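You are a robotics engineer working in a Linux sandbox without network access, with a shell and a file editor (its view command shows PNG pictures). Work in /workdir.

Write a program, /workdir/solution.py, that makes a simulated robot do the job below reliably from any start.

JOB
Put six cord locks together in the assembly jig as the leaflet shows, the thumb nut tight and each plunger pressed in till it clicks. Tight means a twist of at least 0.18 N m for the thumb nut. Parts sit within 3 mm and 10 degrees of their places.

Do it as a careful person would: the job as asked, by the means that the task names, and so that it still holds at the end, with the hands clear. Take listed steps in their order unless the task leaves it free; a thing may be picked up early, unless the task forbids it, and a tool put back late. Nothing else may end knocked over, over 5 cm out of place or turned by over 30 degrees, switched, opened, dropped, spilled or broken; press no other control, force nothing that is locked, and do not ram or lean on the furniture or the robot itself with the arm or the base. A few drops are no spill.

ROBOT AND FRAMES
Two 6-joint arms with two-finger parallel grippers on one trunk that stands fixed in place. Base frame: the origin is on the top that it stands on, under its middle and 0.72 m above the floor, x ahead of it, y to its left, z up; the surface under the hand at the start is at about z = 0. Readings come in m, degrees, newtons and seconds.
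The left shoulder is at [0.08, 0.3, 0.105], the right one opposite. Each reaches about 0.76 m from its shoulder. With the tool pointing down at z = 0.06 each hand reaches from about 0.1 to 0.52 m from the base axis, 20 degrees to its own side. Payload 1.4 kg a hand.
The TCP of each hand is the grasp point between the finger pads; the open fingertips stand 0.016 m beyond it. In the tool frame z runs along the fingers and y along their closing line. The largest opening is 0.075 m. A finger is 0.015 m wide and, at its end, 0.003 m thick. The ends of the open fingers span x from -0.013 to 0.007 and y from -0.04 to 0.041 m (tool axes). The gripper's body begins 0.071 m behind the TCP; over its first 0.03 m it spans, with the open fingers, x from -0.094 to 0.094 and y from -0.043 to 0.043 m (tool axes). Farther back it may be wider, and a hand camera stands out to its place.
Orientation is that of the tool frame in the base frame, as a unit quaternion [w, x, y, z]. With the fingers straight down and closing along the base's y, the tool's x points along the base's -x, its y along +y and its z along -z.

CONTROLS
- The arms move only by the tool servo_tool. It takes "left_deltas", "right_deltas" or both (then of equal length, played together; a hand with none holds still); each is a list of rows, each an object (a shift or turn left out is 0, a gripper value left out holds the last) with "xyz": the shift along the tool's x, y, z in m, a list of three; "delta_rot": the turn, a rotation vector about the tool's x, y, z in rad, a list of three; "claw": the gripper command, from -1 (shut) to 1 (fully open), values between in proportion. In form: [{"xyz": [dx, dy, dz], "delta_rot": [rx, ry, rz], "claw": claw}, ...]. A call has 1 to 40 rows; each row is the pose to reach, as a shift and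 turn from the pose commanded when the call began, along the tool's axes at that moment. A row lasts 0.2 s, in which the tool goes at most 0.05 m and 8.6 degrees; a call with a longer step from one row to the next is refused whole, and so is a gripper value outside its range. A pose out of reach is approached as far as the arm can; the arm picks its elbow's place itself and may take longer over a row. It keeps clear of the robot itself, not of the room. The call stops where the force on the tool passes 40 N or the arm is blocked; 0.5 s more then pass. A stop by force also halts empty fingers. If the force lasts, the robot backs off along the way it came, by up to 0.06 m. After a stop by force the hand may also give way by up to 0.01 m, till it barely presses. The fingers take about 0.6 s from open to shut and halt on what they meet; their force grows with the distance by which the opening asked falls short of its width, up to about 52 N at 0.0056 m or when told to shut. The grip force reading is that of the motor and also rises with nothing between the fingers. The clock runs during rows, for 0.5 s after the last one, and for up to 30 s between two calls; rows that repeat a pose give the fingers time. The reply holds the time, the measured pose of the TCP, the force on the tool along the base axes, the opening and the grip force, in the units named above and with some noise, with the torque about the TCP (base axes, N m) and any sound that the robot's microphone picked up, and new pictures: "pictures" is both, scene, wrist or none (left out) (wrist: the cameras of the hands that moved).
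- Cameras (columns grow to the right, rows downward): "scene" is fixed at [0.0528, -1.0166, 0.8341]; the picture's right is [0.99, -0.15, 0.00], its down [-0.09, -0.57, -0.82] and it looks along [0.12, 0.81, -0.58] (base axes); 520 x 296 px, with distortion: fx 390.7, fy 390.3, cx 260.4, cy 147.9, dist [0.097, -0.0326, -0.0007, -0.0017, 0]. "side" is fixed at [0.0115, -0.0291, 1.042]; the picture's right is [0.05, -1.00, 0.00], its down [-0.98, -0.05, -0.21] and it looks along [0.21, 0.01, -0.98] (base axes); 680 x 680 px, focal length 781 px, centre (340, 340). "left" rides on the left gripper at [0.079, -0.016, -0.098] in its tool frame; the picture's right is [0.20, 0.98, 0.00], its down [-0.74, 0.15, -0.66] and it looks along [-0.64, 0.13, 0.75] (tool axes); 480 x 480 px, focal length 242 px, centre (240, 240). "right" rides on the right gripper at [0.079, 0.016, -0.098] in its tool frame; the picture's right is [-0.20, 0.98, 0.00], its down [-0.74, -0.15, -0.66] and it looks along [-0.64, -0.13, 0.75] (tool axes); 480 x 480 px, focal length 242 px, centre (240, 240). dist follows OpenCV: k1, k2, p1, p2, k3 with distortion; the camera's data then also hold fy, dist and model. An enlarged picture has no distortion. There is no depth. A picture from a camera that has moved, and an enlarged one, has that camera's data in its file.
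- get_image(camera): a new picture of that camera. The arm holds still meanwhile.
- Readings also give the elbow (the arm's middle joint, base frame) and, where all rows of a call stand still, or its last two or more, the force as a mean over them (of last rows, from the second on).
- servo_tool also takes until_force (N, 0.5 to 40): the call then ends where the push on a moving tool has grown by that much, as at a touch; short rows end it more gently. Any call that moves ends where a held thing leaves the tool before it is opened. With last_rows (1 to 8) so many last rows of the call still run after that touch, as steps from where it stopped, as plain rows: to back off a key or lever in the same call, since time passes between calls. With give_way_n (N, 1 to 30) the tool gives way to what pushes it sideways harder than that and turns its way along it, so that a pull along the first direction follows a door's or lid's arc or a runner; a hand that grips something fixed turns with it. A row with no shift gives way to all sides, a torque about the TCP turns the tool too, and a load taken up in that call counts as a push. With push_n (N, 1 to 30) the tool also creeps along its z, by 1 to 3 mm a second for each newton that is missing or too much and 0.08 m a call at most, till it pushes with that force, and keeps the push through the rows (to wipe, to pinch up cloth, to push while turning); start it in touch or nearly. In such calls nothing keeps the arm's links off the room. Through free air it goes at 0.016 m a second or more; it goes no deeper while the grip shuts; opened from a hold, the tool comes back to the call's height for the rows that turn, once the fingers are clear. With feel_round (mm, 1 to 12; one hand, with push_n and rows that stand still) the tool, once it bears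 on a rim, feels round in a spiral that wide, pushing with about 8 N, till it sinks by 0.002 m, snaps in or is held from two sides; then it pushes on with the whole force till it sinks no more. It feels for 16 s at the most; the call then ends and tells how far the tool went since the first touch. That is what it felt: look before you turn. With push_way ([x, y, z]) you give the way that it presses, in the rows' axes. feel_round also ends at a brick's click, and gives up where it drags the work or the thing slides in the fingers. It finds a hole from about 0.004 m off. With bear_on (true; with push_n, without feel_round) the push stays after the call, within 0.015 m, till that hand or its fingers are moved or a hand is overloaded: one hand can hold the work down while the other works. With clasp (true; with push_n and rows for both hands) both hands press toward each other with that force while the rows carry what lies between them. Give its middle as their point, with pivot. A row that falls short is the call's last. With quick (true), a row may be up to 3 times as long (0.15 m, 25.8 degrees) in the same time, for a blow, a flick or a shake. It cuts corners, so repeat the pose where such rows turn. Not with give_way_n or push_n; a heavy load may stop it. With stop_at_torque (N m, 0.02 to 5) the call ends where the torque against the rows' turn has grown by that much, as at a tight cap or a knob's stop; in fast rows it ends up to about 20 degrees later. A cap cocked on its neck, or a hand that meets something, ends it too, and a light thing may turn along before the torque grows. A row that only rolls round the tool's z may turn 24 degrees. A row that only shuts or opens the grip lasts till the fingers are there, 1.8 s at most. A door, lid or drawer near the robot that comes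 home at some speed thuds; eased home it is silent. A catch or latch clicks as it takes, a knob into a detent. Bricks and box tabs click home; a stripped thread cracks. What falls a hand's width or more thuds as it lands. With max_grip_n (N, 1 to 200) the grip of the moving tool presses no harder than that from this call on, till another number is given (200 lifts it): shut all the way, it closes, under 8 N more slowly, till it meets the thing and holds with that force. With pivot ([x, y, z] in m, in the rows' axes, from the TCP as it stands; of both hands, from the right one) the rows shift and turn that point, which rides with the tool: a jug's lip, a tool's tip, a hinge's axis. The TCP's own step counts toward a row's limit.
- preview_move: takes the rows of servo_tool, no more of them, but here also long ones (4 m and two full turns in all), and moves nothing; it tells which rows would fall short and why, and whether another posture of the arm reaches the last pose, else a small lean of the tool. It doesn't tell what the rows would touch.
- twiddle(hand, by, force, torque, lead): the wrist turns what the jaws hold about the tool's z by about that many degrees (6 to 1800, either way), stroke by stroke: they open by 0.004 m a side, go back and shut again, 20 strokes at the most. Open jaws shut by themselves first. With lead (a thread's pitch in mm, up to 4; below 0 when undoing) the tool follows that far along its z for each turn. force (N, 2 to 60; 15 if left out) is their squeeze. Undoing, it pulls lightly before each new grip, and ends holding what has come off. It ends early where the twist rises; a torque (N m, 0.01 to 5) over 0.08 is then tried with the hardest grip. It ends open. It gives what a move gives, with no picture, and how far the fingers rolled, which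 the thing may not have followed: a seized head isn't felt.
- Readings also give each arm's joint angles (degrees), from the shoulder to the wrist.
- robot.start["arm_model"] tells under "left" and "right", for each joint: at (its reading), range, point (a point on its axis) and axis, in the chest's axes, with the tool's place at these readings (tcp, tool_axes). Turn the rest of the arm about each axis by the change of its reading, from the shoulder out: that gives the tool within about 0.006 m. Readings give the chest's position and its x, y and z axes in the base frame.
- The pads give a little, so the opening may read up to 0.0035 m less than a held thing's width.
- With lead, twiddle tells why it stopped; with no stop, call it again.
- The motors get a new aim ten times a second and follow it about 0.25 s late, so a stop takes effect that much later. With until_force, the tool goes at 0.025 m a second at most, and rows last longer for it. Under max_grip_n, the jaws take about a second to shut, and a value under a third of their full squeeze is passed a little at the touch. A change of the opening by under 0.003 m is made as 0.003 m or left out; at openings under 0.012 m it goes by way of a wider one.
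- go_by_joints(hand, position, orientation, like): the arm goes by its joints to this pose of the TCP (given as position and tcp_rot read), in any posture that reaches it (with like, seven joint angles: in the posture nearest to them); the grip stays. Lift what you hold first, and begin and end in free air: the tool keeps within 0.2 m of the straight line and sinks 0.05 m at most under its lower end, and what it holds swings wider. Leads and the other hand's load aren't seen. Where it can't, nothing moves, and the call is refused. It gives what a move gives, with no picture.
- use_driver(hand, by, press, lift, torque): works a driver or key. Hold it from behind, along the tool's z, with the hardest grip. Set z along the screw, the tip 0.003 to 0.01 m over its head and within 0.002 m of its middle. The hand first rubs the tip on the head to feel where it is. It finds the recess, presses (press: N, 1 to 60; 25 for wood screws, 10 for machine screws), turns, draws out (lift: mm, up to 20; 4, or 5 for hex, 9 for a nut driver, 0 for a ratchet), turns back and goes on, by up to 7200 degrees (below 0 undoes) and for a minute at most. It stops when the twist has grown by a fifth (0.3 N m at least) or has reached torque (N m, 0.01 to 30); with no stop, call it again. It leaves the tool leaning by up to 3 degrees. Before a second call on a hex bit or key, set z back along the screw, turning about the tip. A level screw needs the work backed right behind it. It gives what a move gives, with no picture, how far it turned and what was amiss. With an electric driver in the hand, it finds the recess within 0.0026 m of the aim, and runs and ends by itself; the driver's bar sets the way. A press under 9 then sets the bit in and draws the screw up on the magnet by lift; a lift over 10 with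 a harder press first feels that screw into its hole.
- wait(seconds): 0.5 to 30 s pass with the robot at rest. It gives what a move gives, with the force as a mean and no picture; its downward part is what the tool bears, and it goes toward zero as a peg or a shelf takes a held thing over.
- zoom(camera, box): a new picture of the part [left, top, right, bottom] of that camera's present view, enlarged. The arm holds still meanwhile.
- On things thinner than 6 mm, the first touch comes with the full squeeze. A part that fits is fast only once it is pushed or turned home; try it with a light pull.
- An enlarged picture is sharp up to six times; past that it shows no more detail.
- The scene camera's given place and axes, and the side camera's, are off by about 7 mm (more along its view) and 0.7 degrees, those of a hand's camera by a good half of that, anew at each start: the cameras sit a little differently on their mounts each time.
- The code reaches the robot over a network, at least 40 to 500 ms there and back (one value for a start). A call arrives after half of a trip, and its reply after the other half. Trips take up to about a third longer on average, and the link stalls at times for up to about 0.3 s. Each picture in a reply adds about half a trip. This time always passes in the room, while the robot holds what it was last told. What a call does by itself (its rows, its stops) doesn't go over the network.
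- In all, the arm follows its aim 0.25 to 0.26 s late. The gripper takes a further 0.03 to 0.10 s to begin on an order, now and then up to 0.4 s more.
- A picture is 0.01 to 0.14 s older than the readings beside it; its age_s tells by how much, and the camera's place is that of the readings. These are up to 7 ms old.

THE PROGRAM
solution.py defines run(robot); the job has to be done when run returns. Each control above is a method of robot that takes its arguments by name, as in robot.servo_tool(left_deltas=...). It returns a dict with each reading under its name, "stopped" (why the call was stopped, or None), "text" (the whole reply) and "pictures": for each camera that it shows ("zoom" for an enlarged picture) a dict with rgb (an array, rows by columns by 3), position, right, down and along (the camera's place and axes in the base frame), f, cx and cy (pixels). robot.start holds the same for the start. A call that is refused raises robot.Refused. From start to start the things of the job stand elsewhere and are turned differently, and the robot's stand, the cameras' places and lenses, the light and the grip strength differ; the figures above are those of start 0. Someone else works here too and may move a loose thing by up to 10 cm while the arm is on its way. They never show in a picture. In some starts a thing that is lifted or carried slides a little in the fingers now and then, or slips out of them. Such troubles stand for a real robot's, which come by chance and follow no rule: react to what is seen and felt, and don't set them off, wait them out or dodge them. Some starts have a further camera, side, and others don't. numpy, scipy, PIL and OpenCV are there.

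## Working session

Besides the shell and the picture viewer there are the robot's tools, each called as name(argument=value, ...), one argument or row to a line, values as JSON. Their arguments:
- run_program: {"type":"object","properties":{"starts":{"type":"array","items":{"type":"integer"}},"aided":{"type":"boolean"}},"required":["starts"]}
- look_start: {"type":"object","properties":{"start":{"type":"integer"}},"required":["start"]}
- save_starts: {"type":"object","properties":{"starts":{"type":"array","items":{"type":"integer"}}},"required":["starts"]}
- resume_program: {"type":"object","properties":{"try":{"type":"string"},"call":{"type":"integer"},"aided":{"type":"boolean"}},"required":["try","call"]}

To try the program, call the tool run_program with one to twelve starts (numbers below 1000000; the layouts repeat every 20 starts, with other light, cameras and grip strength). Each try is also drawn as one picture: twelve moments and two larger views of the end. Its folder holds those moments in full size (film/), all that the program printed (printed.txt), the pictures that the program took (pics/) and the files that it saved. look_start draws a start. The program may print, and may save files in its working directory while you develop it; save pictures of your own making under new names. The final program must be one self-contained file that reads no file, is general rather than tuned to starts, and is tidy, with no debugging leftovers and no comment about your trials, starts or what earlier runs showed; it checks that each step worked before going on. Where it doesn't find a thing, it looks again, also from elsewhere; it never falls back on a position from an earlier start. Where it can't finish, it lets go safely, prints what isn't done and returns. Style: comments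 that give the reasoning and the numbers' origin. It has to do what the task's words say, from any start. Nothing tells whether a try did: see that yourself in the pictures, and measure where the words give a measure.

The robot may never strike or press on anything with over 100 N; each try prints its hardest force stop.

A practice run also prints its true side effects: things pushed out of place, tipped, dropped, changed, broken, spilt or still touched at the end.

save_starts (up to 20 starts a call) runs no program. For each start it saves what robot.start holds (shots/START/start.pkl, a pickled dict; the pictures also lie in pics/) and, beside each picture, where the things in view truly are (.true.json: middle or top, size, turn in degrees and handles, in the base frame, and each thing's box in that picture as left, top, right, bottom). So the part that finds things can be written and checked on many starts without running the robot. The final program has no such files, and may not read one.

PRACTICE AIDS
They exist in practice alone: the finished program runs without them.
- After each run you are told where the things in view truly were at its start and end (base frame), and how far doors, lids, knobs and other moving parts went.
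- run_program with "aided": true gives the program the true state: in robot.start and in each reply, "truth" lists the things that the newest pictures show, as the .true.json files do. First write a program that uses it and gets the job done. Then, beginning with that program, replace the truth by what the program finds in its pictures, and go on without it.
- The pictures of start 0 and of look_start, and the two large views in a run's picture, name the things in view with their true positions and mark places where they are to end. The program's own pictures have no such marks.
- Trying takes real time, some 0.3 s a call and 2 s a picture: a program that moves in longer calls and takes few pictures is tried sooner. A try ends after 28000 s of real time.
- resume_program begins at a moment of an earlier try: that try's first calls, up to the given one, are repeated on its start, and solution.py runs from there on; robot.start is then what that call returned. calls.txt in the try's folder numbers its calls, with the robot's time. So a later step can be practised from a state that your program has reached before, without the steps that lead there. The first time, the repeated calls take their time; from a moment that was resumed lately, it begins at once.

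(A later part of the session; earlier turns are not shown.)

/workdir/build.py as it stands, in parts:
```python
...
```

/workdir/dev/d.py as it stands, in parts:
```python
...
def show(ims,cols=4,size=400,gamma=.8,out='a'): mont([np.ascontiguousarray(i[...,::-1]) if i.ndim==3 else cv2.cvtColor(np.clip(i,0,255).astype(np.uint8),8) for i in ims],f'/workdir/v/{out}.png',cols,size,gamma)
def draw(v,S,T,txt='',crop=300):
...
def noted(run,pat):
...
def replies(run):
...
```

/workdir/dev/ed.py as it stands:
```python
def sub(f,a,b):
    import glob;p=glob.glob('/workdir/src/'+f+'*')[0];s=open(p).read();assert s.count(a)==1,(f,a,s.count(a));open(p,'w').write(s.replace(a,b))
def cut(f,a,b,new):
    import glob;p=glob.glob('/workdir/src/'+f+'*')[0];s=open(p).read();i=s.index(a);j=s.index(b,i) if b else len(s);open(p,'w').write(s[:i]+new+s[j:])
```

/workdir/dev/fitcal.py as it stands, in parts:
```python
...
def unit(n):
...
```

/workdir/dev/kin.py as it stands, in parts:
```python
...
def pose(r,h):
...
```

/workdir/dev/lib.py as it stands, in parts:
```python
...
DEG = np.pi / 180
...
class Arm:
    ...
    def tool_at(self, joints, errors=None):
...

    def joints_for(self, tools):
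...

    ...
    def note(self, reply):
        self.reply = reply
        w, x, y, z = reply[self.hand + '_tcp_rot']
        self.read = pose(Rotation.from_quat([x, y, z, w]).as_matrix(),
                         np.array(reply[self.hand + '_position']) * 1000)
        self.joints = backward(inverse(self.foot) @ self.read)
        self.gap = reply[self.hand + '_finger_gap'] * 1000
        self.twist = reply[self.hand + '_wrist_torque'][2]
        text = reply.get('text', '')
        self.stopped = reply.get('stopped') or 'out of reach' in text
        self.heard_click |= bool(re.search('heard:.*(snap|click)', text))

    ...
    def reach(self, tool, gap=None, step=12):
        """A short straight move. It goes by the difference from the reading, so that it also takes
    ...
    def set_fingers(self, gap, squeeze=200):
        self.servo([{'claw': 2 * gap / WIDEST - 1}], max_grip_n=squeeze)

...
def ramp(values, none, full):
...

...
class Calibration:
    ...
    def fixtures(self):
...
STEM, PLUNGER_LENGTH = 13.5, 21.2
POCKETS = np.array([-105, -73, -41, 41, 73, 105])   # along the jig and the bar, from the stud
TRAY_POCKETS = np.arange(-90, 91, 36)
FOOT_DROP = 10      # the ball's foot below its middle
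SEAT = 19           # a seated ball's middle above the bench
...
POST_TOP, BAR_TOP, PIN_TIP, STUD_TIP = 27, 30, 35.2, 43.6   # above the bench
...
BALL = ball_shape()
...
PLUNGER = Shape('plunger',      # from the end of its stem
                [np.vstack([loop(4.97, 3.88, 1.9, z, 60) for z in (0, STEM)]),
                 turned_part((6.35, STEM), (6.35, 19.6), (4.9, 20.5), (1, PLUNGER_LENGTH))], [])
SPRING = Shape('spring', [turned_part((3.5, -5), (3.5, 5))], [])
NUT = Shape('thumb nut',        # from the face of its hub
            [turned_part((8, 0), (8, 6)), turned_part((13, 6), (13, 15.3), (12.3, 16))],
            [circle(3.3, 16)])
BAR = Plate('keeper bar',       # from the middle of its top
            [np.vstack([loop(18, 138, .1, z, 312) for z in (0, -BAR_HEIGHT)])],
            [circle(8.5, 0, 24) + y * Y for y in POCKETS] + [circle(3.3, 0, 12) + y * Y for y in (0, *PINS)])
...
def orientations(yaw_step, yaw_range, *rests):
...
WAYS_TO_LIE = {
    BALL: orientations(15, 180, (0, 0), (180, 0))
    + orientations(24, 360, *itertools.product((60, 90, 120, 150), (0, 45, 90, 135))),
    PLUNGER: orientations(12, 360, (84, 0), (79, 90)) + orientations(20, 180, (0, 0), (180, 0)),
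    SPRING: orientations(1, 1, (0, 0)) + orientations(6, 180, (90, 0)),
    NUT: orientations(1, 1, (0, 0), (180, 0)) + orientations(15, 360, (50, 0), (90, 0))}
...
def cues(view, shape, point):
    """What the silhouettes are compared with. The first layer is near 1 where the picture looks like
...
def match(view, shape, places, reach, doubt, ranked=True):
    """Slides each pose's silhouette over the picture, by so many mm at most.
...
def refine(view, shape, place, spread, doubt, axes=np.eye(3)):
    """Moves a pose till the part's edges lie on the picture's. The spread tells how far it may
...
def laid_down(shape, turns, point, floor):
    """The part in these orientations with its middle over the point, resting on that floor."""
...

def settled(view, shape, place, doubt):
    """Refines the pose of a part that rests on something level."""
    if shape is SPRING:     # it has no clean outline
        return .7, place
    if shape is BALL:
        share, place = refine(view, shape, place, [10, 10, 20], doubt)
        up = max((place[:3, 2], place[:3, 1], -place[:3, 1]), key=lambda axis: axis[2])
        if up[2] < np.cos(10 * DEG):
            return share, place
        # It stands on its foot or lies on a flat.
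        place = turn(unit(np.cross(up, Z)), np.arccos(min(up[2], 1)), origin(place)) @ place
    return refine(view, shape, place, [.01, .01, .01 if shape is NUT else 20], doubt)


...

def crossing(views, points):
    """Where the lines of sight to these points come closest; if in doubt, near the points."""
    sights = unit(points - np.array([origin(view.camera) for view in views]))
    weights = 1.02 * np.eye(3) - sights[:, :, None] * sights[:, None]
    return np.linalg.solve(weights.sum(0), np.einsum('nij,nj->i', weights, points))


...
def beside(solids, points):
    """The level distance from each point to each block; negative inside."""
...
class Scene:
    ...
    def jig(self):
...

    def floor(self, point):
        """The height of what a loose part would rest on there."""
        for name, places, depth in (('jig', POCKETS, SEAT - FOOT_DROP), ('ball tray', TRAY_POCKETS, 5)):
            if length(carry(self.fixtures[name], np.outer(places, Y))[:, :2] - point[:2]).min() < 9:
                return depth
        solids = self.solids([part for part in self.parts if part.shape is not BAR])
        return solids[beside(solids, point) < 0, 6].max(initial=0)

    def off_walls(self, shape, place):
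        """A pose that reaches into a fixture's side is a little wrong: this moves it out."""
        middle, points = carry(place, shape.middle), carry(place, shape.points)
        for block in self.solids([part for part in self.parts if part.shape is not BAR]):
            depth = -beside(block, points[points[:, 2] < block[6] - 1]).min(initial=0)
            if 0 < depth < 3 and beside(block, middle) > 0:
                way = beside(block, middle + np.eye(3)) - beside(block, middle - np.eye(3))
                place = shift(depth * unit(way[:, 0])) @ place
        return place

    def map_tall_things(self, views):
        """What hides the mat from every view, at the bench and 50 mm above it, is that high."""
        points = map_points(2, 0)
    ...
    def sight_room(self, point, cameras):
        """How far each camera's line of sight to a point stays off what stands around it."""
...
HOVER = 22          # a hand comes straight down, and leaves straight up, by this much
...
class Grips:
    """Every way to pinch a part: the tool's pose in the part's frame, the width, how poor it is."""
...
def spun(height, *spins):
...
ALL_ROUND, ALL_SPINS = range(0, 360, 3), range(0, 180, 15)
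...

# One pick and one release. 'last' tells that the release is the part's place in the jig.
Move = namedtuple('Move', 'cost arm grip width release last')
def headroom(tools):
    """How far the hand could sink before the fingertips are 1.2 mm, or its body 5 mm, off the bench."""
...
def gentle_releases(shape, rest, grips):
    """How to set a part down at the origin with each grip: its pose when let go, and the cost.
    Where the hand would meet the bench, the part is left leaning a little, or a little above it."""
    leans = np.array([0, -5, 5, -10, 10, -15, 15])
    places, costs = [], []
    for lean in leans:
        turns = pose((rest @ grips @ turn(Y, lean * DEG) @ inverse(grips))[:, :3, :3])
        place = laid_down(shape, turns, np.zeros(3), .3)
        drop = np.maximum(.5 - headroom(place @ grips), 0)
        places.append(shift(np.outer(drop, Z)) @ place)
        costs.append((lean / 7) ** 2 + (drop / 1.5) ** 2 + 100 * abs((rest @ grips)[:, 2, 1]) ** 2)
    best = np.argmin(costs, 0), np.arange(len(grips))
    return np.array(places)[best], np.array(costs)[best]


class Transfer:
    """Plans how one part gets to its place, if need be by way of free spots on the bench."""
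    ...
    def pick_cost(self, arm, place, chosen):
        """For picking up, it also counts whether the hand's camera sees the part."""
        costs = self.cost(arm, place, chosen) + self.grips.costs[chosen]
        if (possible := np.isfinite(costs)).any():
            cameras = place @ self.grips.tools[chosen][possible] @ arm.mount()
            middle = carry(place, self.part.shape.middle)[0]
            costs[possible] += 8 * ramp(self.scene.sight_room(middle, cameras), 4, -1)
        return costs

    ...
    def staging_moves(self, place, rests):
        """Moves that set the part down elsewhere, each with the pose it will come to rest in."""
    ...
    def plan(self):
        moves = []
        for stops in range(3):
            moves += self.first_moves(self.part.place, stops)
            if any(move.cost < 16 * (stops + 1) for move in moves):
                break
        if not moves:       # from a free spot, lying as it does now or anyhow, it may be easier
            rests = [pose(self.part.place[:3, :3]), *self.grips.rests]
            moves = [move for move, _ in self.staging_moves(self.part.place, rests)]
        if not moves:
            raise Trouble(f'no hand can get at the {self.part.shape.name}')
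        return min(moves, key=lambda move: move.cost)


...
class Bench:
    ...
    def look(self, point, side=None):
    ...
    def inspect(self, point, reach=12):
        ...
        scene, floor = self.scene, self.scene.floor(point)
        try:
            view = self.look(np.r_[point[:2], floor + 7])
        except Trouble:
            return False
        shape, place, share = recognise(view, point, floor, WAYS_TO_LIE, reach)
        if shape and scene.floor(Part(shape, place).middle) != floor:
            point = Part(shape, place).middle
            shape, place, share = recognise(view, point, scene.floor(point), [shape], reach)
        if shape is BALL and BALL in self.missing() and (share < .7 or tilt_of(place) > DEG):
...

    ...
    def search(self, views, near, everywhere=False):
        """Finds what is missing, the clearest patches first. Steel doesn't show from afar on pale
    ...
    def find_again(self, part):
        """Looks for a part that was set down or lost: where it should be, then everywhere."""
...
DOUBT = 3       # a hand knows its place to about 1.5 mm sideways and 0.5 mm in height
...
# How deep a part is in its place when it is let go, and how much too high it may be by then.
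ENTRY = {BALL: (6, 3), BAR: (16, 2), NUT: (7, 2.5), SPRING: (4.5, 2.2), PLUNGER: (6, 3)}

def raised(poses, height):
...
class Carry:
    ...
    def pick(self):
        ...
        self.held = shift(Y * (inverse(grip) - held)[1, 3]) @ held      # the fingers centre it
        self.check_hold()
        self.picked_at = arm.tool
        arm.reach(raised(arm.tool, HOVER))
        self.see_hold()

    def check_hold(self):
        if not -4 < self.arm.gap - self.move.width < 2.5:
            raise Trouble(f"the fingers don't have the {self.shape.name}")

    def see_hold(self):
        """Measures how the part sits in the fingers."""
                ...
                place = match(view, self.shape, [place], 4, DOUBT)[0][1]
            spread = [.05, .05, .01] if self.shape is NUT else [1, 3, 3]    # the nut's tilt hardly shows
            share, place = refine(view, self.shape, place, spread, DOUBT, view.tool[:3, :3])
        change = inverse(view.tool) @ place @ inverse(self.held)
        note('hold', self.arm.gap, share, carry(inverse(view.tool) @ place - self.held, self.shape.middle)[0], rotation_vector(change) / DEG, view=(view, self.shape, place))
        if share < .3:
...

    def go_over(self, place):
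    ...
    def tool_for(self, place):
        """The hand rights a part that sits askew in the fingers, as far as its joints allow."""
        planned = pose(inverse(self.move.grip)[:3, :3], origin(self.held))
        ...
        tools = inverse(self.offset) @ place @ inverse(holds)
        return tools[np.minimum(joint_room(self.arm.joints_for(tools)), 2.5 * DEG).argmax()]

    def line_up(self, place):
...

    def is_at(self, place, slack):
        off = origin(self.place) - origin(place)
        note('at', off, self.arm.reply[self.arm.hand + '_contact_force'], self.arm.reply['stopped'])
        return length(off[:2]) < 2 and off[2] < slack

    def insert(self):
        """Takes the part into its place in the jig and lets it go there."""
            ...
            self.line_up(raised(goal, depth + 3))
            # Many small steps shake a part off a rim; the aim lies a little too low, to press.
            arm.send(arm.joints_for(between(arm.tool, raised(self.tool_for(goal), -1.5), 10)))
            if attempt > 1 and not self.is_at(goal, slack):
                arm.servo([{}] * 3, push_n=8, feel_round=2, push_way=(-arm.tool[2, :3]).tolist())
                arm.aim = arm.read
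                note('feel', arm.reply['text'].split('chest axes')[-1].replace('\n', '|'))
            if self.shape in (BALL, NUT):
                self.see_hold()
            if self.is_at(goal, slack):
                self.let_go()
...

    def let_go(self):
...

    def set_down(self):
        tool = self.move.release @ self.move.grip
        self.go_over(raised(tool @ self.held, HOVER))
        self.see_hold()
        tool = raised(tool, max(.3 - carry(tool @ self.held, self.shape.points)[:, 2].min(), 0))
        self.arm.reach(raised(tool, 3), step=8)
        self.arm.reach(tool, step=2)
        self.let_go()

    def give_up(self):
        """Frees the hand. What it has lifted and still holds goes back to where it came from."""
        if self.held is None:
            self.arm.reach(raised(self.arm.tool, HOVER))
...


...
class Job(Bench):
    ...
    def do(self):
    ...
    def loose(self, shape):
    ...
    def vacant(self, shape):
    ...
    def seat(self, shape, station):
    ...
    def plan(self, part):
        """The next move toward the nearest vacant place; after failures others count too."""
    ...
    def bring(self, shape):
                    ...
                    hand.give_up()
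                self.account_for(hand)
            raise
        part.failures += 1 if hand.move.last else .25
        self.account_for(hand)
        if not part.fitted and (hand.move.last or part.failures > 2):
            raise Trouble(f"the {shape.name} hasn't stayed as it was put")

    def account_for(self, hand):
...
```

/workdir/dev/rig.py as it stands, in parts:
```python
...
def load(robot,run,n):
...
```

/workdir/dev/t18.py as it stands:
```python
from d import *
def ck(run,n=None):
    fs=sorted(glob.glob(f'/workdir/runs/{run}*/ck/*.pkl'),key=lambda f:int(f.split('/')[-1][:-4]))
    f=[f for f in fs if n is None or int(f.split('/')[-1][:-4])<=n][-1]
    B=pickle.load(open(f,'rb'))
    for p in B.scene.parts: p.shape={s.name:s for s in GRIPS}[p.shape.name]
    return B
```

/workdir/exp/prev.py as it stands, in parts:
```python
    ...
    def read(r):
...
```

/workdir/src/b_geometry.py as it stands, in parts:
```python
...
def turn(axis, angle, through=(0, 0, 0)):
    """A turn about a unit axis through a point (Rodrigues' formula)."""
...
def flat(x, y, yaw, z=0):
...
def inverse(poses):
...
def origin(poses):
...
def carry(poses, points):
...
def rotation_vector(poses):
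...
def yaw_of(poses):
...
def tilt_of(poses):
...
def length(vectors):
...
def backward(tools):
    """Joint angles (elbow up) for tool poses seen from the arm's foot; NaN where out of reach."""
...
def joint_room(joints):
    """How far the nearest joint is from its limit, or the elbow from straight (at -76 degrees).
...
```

View /workdir/v/a.png

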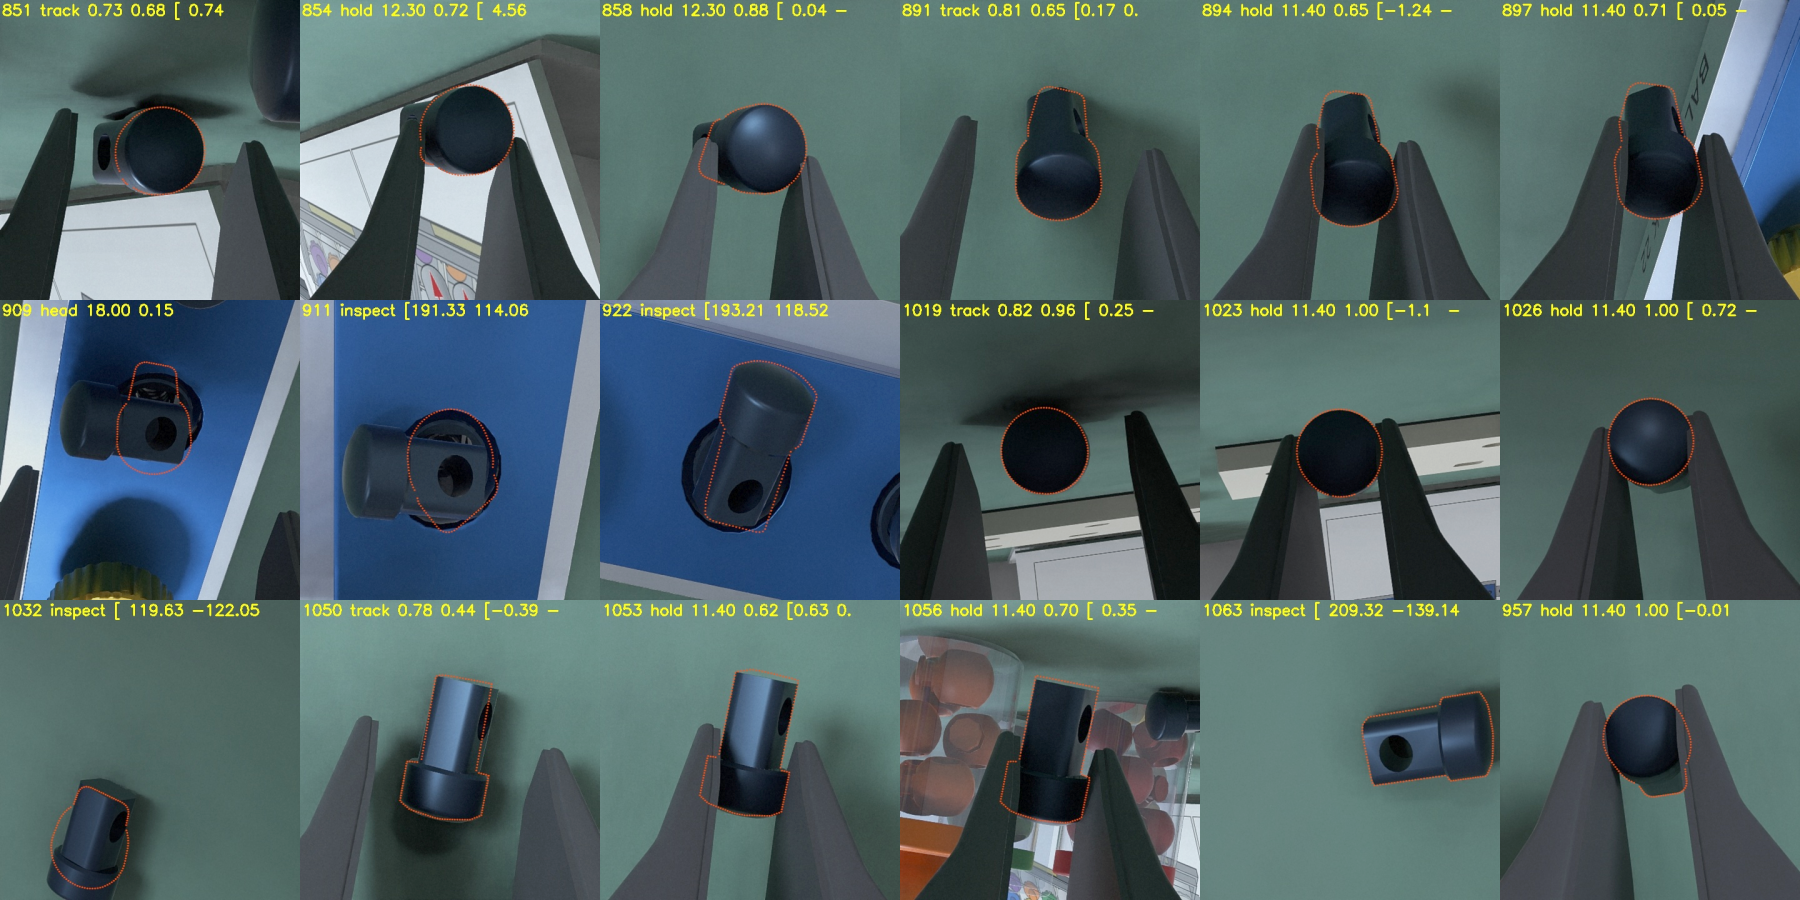

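```bash
cd /workdir && cat > dev/t22.py <<'E'
from t18 import *
import re
for run in sorted(glob.glob('/workdir/runs/033*')):
    name=run.split('/')[-1];L=open(run+'/log.txt').read().split('\n');R=replies(name);B=ck(name)
    for i,l in enumerate(L):
        w=l.split()
        if len(w)>2 and w[1]=='move' and w[2]=='plunger' and 'False' in l:
            j=next((k for k in range(i+1,len(L)) if ' inspect ' in L[k] or ' move ' in L[k]),None)
            holds=[x for x in L[i:j] if ' hold ' in x]
            if len(holds)<2: continue
            n=int(holds[-1].split()[0]);arm=B.arms['right' in l]
            v,_,T=pickle.load(open(run+'/v/%04d_hold.pkl'%n,'rb'));held=inverse(v.tool)@T
            m=next(k for k in range(n+1,n+8) if 'max_grip_n' in R[k]['call'])
            tool=arm.tool_at(backward(inverse(arm.foot)@read(R[m-1],arm.hand)));P=tool@held
            print(name[-3:],n,arm.hand[0],'pitch %.0f side %.0f lean %.1f low %.1f head %.1f'%(np.arcsin(tool[2,0])/DEG,np.arcsin(tool[2,1])/DEG,tilt_of(P)/DEG,carry(P,PLUNGER.points)[:,2].min(),headroom(tool[None])[0]),'held',carry(held,16.7*Z)[0].round(1),'F',R[m-1][arm.hand+'_contact_force'][2],[x for x in L[i:j] if x.startswith('%d lag'%(m-1))][0].split('lag')[1],re.search(r'\]\), (.*)',L[j])[1][:22].replace('np.float64',''))
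E
python3 dev/t22.py
```

```text
201 690 l pitch 0 side 6 lean 83.5 low 0.3 head 1.3 held [-0.5  6.3 13.3] F 0.7  [-0.48  0.11 -0.85] (83.0), np.f
201 713 l pitch -46 side -0 lean 4.1 low 0.2 head 7.4 held [-3.2  0.1 13. ] F 0.8  [ 0.77 -0.7  -0.79] (0.0), np.fl
201 781 l pitch 38 side -0 lean 2.0 low 2.4 head 1.1 held [ 4.7 -0.2 11.7] F 1.9  [-0.75  0.12 -0.1 ] (0.0), np.fl
201 858 l pitch 34 side 0 lean 9.1 low 3.3 head 8.6 held [ 7.7 -0.3 12.5] F 1.9  [ 0.53  0.42 -0.77] (79.0), np.f
201 875 l pitch 38 side -0 lean 3.9 low 0.3 head 4.0 held [-1.4 -0.3 13. ] F 2.7  [-0.14  0.05 -1.21] (0.0), np.fl
201 957 r pitch 39 side -0 lean 14.6 low -0.3 head 1.5 held [-0.7 -0.1 12.4] F 1.1  [ 0.32 -0.1  -0.88] (0.0), np.fl
201 1026 r pitch 34 side 0 lean 11.0 low 0.3 head 9.2 held [ 3.1 -0.6 13.7] F -1.6  [ 1.46  0.29 -0.8 ] (0.0), np.fl
201 1056 l pitch -47 side 0 lean 14.0 low 0.3 head 9.1 held [-2.2 -0.1 13.8] F 0.5  [ 0.03 -1.09  0.55] (79.0), np.f
202 718 r pitch -49 side 0 lean 6.7 low -0.8 head 2.9 held [-1.9 -0.  13.8] F -0.7  [-0.01  0.03  0.14] (0.0), np.fl
202 781 r pitch 33 side 0 lean 86.5 low 0.3 head 2.1 held [-3.7  0.  13.6] F 0.3  [-0.32 -0.48 -0.04] (83.0), np.f
202 807 r pitch -49 side 0 lean 5.3 low 0.0 head 3.3 held [-2.3  0.1 13.5] F 1.6  [-0.52  0.03 -0.34] (0.0), np.fl
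202 866 r pitch -49 side -0 lean 7.4 low -0.8 head 2.0 held [-2.9  0.1 13.4] F -1.0  [-0.15  0.46  0.44] (0.0), np.fl
202 925 r pitch 37 side -0 lean 11.9 low 1.2 head 5.5 held [ 1.  -0.1 12.9] F 3.4  [-0.03 -1.26 -1.31] (0.0), np.fl
203 868 r pitch 39 side 0 lean 16.4 low 2.3 head 1.0 held [ 3.9 -0.2 12.7] F 1.4  [-0.87  0.66 -0.35] (79.0), np.f
203 892 r pitch -49 side 0 lean 4.7 low -0.4 head 2.1 held [-2.2 -0.1 12.8] F 4.6  [ 0.76 -0.53  0.14] (0.0), np.fl
203 969 r pitch -49 side 0 lean 4.6 low 0.5 head 2.4 held [-2.6 -0.2 12.7] F 2.3  [-0.31  0.6  -0.17] (0.0), np.fl
203 1030 l pitch 37 side -0 lean 8.9 low -0.6 head 3.1 held [ 2.6  0.4 12.6] F 1.1  [-0.14 -0.15  0.48] (0.0), np.fl
203 1094 l pitch -6 side -0 lean 94.9 low 0.6 head 2.8 held [ 0.5  0.1 13.6] F 3.0  [ 0.38  0.26 -1.82] (78.0), np.f
203 1111 l pitch -48 side 0 lean 2.4 low 0.9 head 4.0 held [-4.   0.2 12.6] F 2.5  [-1.22 -0.64 -1.2 ] (0.0), np.fl
203 1175 l pitch -42 side 0 lean 83.2 low 1.2 head 1.8 held [ 0.9  0.3 13.4] F -0.5  [-0.16  0.65 -1.48] (83.0), np.f
203 1202 l pitch -50 side -0 lean 11.6 low 0.3 head 3.4 held [ 0.2  0.3 13.3] F 2.8  [-0.17  0.29 -0.48] (0.0), np.fl
203 1271 r pitch -50 side -0 lean 11.8 low 0.3 head 2.9 held [ 0.5 -0.1 13.2] F 1.2  [-0.17 -0.28  0.21] (0.0), np.fl
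```

```bash
cd /workdir && cat > dev/t23.py <<'E'
from t18 import *
B=ck('033_start201',912);ims=[]
for n in ('0909','0911','0922'):
    v,S,T=noted('033_start201',n)[0];p=origin(B.seat(PLUNGER,41))
    f=match(v,PLUNGER,laid_down(PLUNGER,np.array(WAYS_TO_LIE[PLUNGER]),p,30),14,30)
    print([(round(s,2),int(tilt_of(P)/DEG)) for s,P in f[:10]])
    c=cues(v,PLUNGER,p);ims+=[cv2.resize(c[...,0]*255,(480,480)),draw(v,PLUNGER,f[0][1],'%.2f'%f[0][0],480)]
    sh,P=settled(v,PLUNGER,f[0][1],30);ims.append(draw(v,PLUNGER,P,'%.2f'%sh,480))
show(ims,6,300,.7)
E
python3 dev/t23.py
```

```text
[(0.74, 84), (0.7, 79), (0.69, 79), (0.67, 84), (0.65, 79), (0.63, 79), (0.63, 79), (0.63, 84), (0.62, 79), (0.61, 79)]
[(0.7, 79), (0.67, 84), (0.67, 0), (0.66, 0), (0.66, 180), (0.65, 180), (0.65, 0), (0.65, 0), (0.65, 0), (0.65, 180)]
[(0.78, 79), (0.72, 180), (0.72, 0), (0.72, 0), (0.71, 180), (0.71, 180), (0.71, 180), (0.7, 79), (0.7, 84), (0.7, 0)]
```

View /workdir/v/a.png

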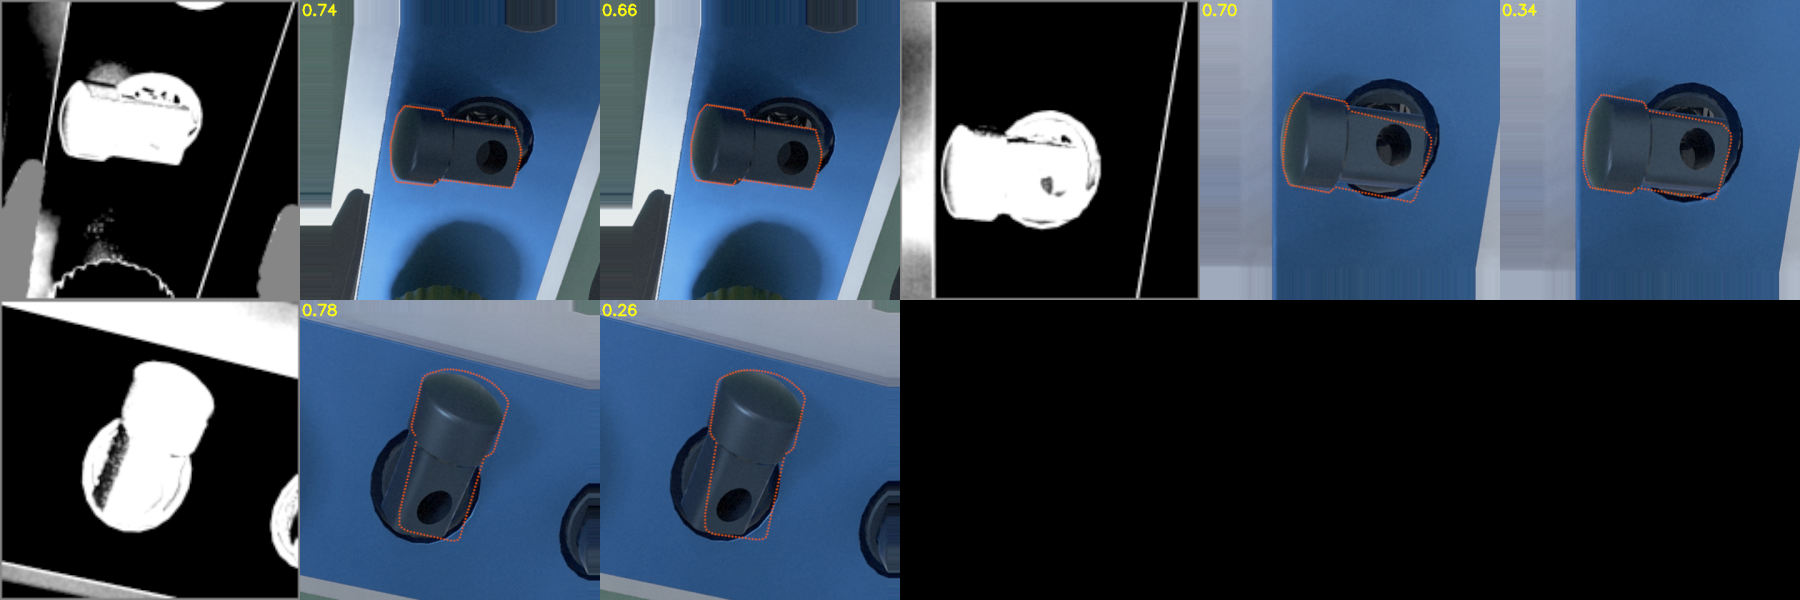

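```bash
cd /workdir && ./lg 033_start203 225 260 " lag " | cut -c1-120; ./lg 033_start203 455 473 | cut -c1-120;  ./lg 033_start204 600 628 " lag "| cut -c1-120; cat > dev/t24.py <<'E'
from t18 import *
import re
out={}
for run in sorted(glob.glob('/workdir/runs/03[23]*')):
    name=run.split('/')[-1];R=replies(name)
    for l in open(run+'/log.txt'):
        w=l.split()
        if len(w)>2 and w[1]=='move': shape=w[2];hand='right' if 'right' in l else 'left'
        if len(w)>2 and w[1]=='at':
            n=[float(x) for x in re.findall(r'-?\d+\.?\d*',l.split(' at ')[1])[:6]];k=int(w[0])
            s=[j for j in range(k,k-6,-1) if 'servo' in R[j]['call']]
            out.setdefault(shape,[]).append((n[2]+(n[5]-R[s[1]][hand+'_contact_force'][2])/3,n[2]+n[5]/3,n[2]))
for k,v in out.items():
    v=np.array(sorted(v));print(k,len(v),np.median(v,0),v[-5:].round(1).tolist())
E
python3 dev/t24.py
```

```text
226 hold 20.10 0.91 [-0.15 -0.05 -0. ] [0.36 -0.92 0.24]
226 at [0.04 0.81 1.04] [-0.5, -3.3, -0.3] None
232 measure 0.29 [1.79 0.35 0.12] [5.47 0.56 2.27]
236 measure 0.45 [0.39 1.08 2.58] [2.11 3.2 10.44]
240 measure 0.56 [0.36 1.17 -0.82] [0.63 10.69 -0.39]
258 rolled [273.91 92.24 21.18] 36.77 (([271., 97., 20.]), -90.0, 37)
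258 inspect [273.89 91.86 23.25] 9 ('ball', ([274.03, 92.23, 21.34]), (36.0), np.float64(0.6))
258 TROUBLE the ball hasn't stayed as it was put
258 move ball [274.03 92.23 21.34] 17.13 left False [0. 0.6 0.8]
260 track 0.74 0.56 [0.33 -0.45 0.03]
455 hold 17.30 0.87 [-0.35 -0.01 -0.01] [0.15 -3.76 -1.38]
457 hold 17.30 0.92 [-0.05 0.08 -0. ] [-0.56 -0.75 0.21]
458 lag [0. 0.02 0.08]
459 lag [0.1 -0.66 1.26]
460 line [1.65 2.58 -1.05] [-0.33 -0.34 0.53]
461 lag [-0.4 -1.57 1.92]
462 line [0.56 0.93 -0.44] [-0.66 -0.34 0.05]
463 lag [-0.06 -0.86 0.29]
464 line [-0.04 -0.38 1.64] [-0.94 -0.46 0.06]
466 hold 17.30 0.89 [-0.19 -0.1 -0.02] [0.52 -1.49 1.05]
466 at [-0.06 0.15 0.98] [2.7, -5.3, 6.3] None
472 measure 0.85 [-0.29 0.29 1.49] [0.75 -0.88 -0.08]
472 TROUBLE the left arm can't get there
602 track 0.93 0.59 [0.82 0.16 -0.07]
602 down [-0.64 -0.23 -0.58]
605 hold 24.80 0.77 [-0.27 0.26 -0.03] [-0.01 -0.07 -0. ]
608 hold 24.80 0.72 [-0.04 0.03 -0. ] [-0.01 -0.04 0. ]
611 line [1.38 0.22 -1.02] [0.08 -0.23 0.03]
613 line [0.32 0.2 -1.05] [0.05 0.21 -0.01]
615 hold 24.80 0.48 [-0.44 0.05 -0.04] [-0. -0. -0.]
615 at [-0.64 2.14 3.27] [0.6, -2.3, 11.5] None
625 measure 0.05 [-0.45 -1.03 6.35] [-0. -0. -0.]
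627 inspect [209.63 -12.06 11.52] 0.00 ('thumb nut', ([208.62, -13.44, 8. ]), (0.0), np.float64(0.51))
627 TROUBLE the thumb nut doesn't go in
627 move thumb nut [208.62 -13.44 8. ] 3.98 left True [-0. -0. 1.]
ball 49 [ 0.87  0.62 -0.33] [[3.0, 3.1, 1.6], [3.6, 3.1, 1.0], [3.7, 4.0, 0.7], [4.2, 3.9, 0.9], [4.3, 4.7, 1.8]]
keeper 7 [ 0.48  0.35 -0.58] [[0.3, 0.4, -1.1], [0.5, 0.1, 0.1], [0.8, 0.3, -0.9], [1.3, 1.4, -0.6], [1.3, 1.6, -0.6]]
thumb 8 [ 0.63  0.2  -0.45] [[0.6, -0.4, -0.4], [0.6, -0.1, 0.2], [1.7, 2.1, -0.5], [2.0, 2.4, 0.0], [7.3, 7.1, 3.3]]
spring 41 [-0.49 -0.42 -0.73] [[0.8, 0.9, 0.7], [1.0, 0.5, -0.2], [1.0, 0.8, 0.5], [1.4, 0.9, 1.0], [3.2, 3.0, 1.3]]
plunger 15 [-0.12 -0.22 -0.85] [[0.5, 0.3, -0.2], [0.5, -0.2, -0.8], [1.1, 1.1, 0.7], [1.3, 0.3, -0.4], [5.6, 5.4, 2.4]]
```

```bash
cd /workdir && python3 - <<'E'
import sys; sys.path.insert(0,'dev')
from ed import sub,cut
# --- perception
cut('h_','def settled(','def crossing(','''def refine_any_spin(view, shape, place, *limits):
    """A plunger's head hides most of its stem, so its spin is tried all round."""
    spins = np.arange(-80, 90, 20) if shape is PLUNGER else np.zeros(1)
    fits = [refine(view, shape, start, *limits) for start in place @ turn(Z, spins * DEG)]
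    return fits[np.argmax([share for share, _ in fits] - abs(spins) ** .3 / 50)]


def settled(view, shape, place, doubt):
    """Refines the pose of a part that rests on something level."""
    if shape is SPRING:     # it has no clean outline
        return .7, place
    if shape is BALL:
        share, place = refine(view, shape, place, [10, 10, 20], doubt)
        up = max((place[:3, 2], place[:3, 1], -place[:3, 1]), key=lambda axis: axis[2])
        if up[2] < np.cos(10 * DEG):
            return share, place
        # It stands on its foot or lies on a flat.
        place = turn(unit(np.cross(up, Z)), np.arccos(min(up[2], 1)), origin(place)) @ place
    fit = refine_any_spin if abs(place[2, 2]) > .9 else refine
    return fit(view, shape, place, [.01, .01, .01 if shape is NUT else 20], doubt)


def recognise(view, point, floor, shapes, reach, credible):
    """The shape and pose of the part that lies near a point, and the share of its edges that fit."""
    found = [(score, shape, place) for shape in shapes for score, place
             in match(view, shape, laid_down(shape, np.array(WAYS_TO_LIE[shape]), point, floor), reach, 30)
             if score > .6 and credible(view, shape, place)]        # other things score 0.5 at most
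    found.sort(key=lambda entry: -entry[0])
    best, best_score = (None, None, 0), 0
    for score, shape, place in found[:12]:
        if score > found[0][0] - .05:
            share, place = settled(view, shape, place, 30)
            if score + share / 2 > best_score:
                best, best_score = (shape, place, share), score + share / 2
    return best


''')
sub('h_','''    SPRING: orientations(1, 1, (0, 0)) + orientations(6, 180, (90, 0)),''','''    SPRING: orientations(1, 1, (0, 0)) + orientations(6, 180, (90, 0)),''')
cut('i_','    def floor(','    def off_walls(','''    def floor(self, point):
        """The height of what a loose part would rest on there."""
        solids = self.solids([part for part in self.parts if part.shape is not BAR])
        top = solids[beside(solids, point) < 0, 6].max(initial=0)
        for name, places, depth in (('jig', POCKETS, SEAT - FOOT_DROP), ('ball tray', TRAY_POCKETS, 5)):
            pockets = carry(self.fixtures[name], np.outer(places, Y))
            if top < POST_TOP and length(pockets[:, :2] - point[:2]).min() < 9:
                return depth
        return top

    def credible(self, view, shape, place):
        """Whether this can be a loose part: it is none of those in the jig, nor a dark socket."""
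        middle, eye = carry(place, shape.middle)[0], origin(view.camera)
        ends = carry(place, [0 * Z, PLUNGER_LENGTH * Z])
        behind = ends + (ends - eye) * (ends[:, 2:] - BAR_TOP) / (eye[2] - ends[:, 2:])
        return not any(part.shape is shape and length((part.middle - middle)[:2]) < 6
                       or part.shape is BALL and shape is PLUNGER and length((behind - part.middle)[:, :2]).max() < 9
                       for part in self.parts if part.fitted)

''')
sub('k_','''        try:
            view = self.look(np.r_[point[:2], floor + 7])
''','''        try:    # on the keeper bar, a dark part stands out from the holes only when seen aslant
            view = self.look(np.r_[point[:2], floor + 7], unit(Z + .6 * scene.jig[:3, 1]) if floor > POST_TOP else None)
''')
sub('k_','WAYS_TO_LIE, reach)','WAYS_TO_LIE, reach, scene.credible)')
sub('k_','[shape], reach)','[shape], reach, scene.credible)')
# --- planning
sub('j_','''            costs[possible] += 8 * ramp(self.scene.sight_room(middle, cameras), 4, -1)
''','''            costs[possible] += (8 * ramp(self.scene.sight_room(middle, cameras), 4, -1)
                                + 6 * ramp(unit(origin(cameras) - middle)[:, 2], .55, .25))
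''')
sub('j_',"whether the hand's camera sees the part.","whether the hand's camera sees the part, and from above.")
sub('j_','(lean / 7) ** 2','(lean / 5) ** 2')
sub('j_','''        if not moves:       # from a free spot, lying as it does now or anyhow, it may be easier
            rests = [pose(self.part.place[:3, :3]), *self.grips.rests]
            moves = [move for move, _ in self.staging_moves(self.part.place, rests)]
''','''        if not moves or self.luck.random() < self.part.failures / 4 - .5:
            self.grips = rough_grips(self.part)
            moves = [move for move, _ in self.staging_moves(self.part.place, self.grips.rests)] or moves
''')
sub('j_','''# One pick and one release.''','''
def rough_grips(part):
    """Pinches from above, leaning any way, that will do to get a part out of an awkward place."""
    level = pose(part.place[:3, :3].T, part.shape.middle) @ np.array(spun(0, *ALL_SPINS))
    grips = Grips(part.shape, [pose(part.place[:3, :3])],
                  *[(level @ turn(X, lean * DEG), range(-30, 31, 15), [0, -4, 4], depth, abs(lean) / 8 + 3 - depth)
                    for lean in range(-24, 25, 12) for depth in (3, 1.5, 0)])
    grips.costs += (grips.widths - grips.widths.min()) / 2      # the fingers turn a part to its narrow side
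    return grips


# One pick and one release.''')
# --- hands
sub('l_','ENTRY = {BALL: (6, 3), BAR: (16, 2), NUT: (7, 2.5), SPRING: (4.5, 2.2), PLUNGER: (6, 3)}','ENTRY = {BALL: (6, 5), BAR: (16, 3.5), NUT: (7, 3.5), SPRING: (4.5, 2), PLUNGER: (6, 2.5)}\nSTIFFNESS = 3       # N for each mm that a hand is pushed off its aim')
sub('l_','''        self.check_hold()
        self.picked_at = arm.tool
        arm.reach(raised(arm.tool, HOVER))
        self.see_hold()

    def check_hold(self):
        if not -4 < self.arm.gap - self.move.width < 2.5:
''','''        self.check_hold()
        self.picked_at = arm.tool
        arm.reach(raised(arm.tool, HOVER))
        self.check_hold()

    def check_hold(self):
        """For a move to a free spot any hold will do."""
        if self.arm.gap < 3 or self.move.last and not -4 < self.arm.gap - self.move.width < 2.5:
''')
sub('l_','''            share, place = refine(view, self.shape, place, spread, DOUBT, view.tool[:3, :3])
        change = inverse(view.tool) @ place @ inverse(self.held)
''','''            fit = refine_any_spin if self.move.last else refine
            share, place = fit(view, self.shape, place, spread, DOUBT, view.tool[:3, :3])
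''')
sub('l_','rotation_vector(change) / DEG','rotation_vector(inverse(view.tool) @ place @ inverse(self.held)) / DEG')
sub('l_','[1, 3, 3]    #','[1.5, 4, 4]    #')
sub('l_','''as far as its joints allow."""''','''as far as its joints and the bench allow."""''')
sub('l_','''        return tools[np.minimum(joint_room(self.arm.joints_for(tools)), 2.5 * DEG).argmax()]
''','''        room = np.minimum(joint_room(self.arm.joints_for(tools)) / DEG - 2.5, headroom(tools))
        return tools[np.minimum(room, 0).argmax()]
''')
cut('l_','    def is_at(','    def insert(','''    def is_at(self, place, slack, free_force):
        """A hand that presses has given way by more than its joints show, so the force counts too."""
        off = origin(self.place) - origin(place)
        note('at', off, self.arm.force - free_force)
        return length(off[:2]) < 2 and off[2] + (self.arm.force - free_force) / STIFFNESS < slack

''')
sub('l_','''            # Many small steps shake''','''            free_force = arm.force
            # Many small steps shake''')
sub('l_','if attempt > 1 and not self.is_at(goal, slack):','if attempt > 1 and not self.is_at(goal, slack, free_force):')
sub('l_','            if self.is_at(goal, slack):','            if self.is_at(goal, slack, free_force):')
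sub('l_','''                arm.aim = arm.read
                note('feel\'''','''                arm.aim, free_force = arm.read, arm.force
                note('feel\'''')
sub('d_','''        self.twist = reply[self.hand + '_wrist_torque'][2]
''','''        self.force = reply[self.hand + '_contact_force'][2]     # upward, and about the upright
        self.twist = reply[self.hand + '_wrist_torque'][2]
''')
cut('l_','    def set_down(','    def give_up(','''    def set_down(self):
        self.go_over(raised(self.move.release, HOVER))
        with suppress(Trouble):
            self.see_hold()
        tool = self.tool_for(self.move.release)
        lowest = carry(tool @ self.held, self.shape.points)[:, 2].min()
        tool = raised(tool, max(.2 - lowest, -headroom(tool[None])[0]))
        self.arm.reach(raised(tool, 3), step=8)
        self.arm.reach(tool, step=2)
        self.let_go()

''')
sub('m_','''                self.account_for(hand)
            raise
''','''                self.account_for(hand)
            else:
                self.find_again(part)
            raise
''')
sub('m_','part.failures > 2):','part.failures > 4):')
E
python3 build.py - && cat > dev/t25.py <<'E'
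from t18 import *
ims=[]
for n in ('0891_track','0894_hold','0897_hold','0974_track','0979_hold'):
    v,S,T=noted('033_start201',n)[0];t=time.time()
    sh,P=settled(v,S,T,3) if 'track' in n else refine_any_spin(v,S,T,[1.5,4,4],3,v.tool[:3,:3])
    ims.append(draw(v,S,P,'%.2f %.0f'%(sh,yaw_of(inverse(T)@P)/DEG),300))
print(time.time()-t)
show(ims,5,330,.5)
for run,n,sel in (('033_start201',840,lambda B:min(B.loose(PLUNGER),key=lambda p:length(p.middle[:2]-[300,-200]))),('033_start202',700,lambda B:min(B.loose(PLUNGER),key=lambda p:length(p.middle[:2]-[333,37]))),('033_start202',1063,lambda B:min(B.loose(PLUNGER),key=lambda p:length(p.middle[:2]-[260,-220])))):
    B=ck(run,n);p=sel(B);p.failures=0;t=time.time()
    goals=[(B.scene.jig@flat(0,B.vacant(PLUNGER)[0],y*DEG,23.4),0) for y in (90,270)]
    try:
        m=Transfer(B.scene,B.arms,p,goals,B.luck).plan();T=p.place@m.grip
        print(p.middle,m.cost,m.arm.hand,m.width,T[2,:3],origin(m.release),'%.1fs'%(time.time()-t))
    except Trouble as e: print(p.middle,e)
E
python3 dev/t25.py
```

```text
0.1778421401977539
[ 298.99 -199.38    5.83] 25.01683800022236 right 22.0 [ 0.26  0.   -0.97] [ 216.65 -131.99    4.11] 0.4s
[332.4   39.12   6.05] 28.914966760481562 right 13.0 [-0.67  0.   -0.74] [150.46 -80.8    0.73] 0.3s
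[ 168.68 -234.05    6.05] 20.353789802221417 right 22.0 [ 0.5  -0.   -0.87] [ 174.81 -160.62    5.24] 0.4s
```

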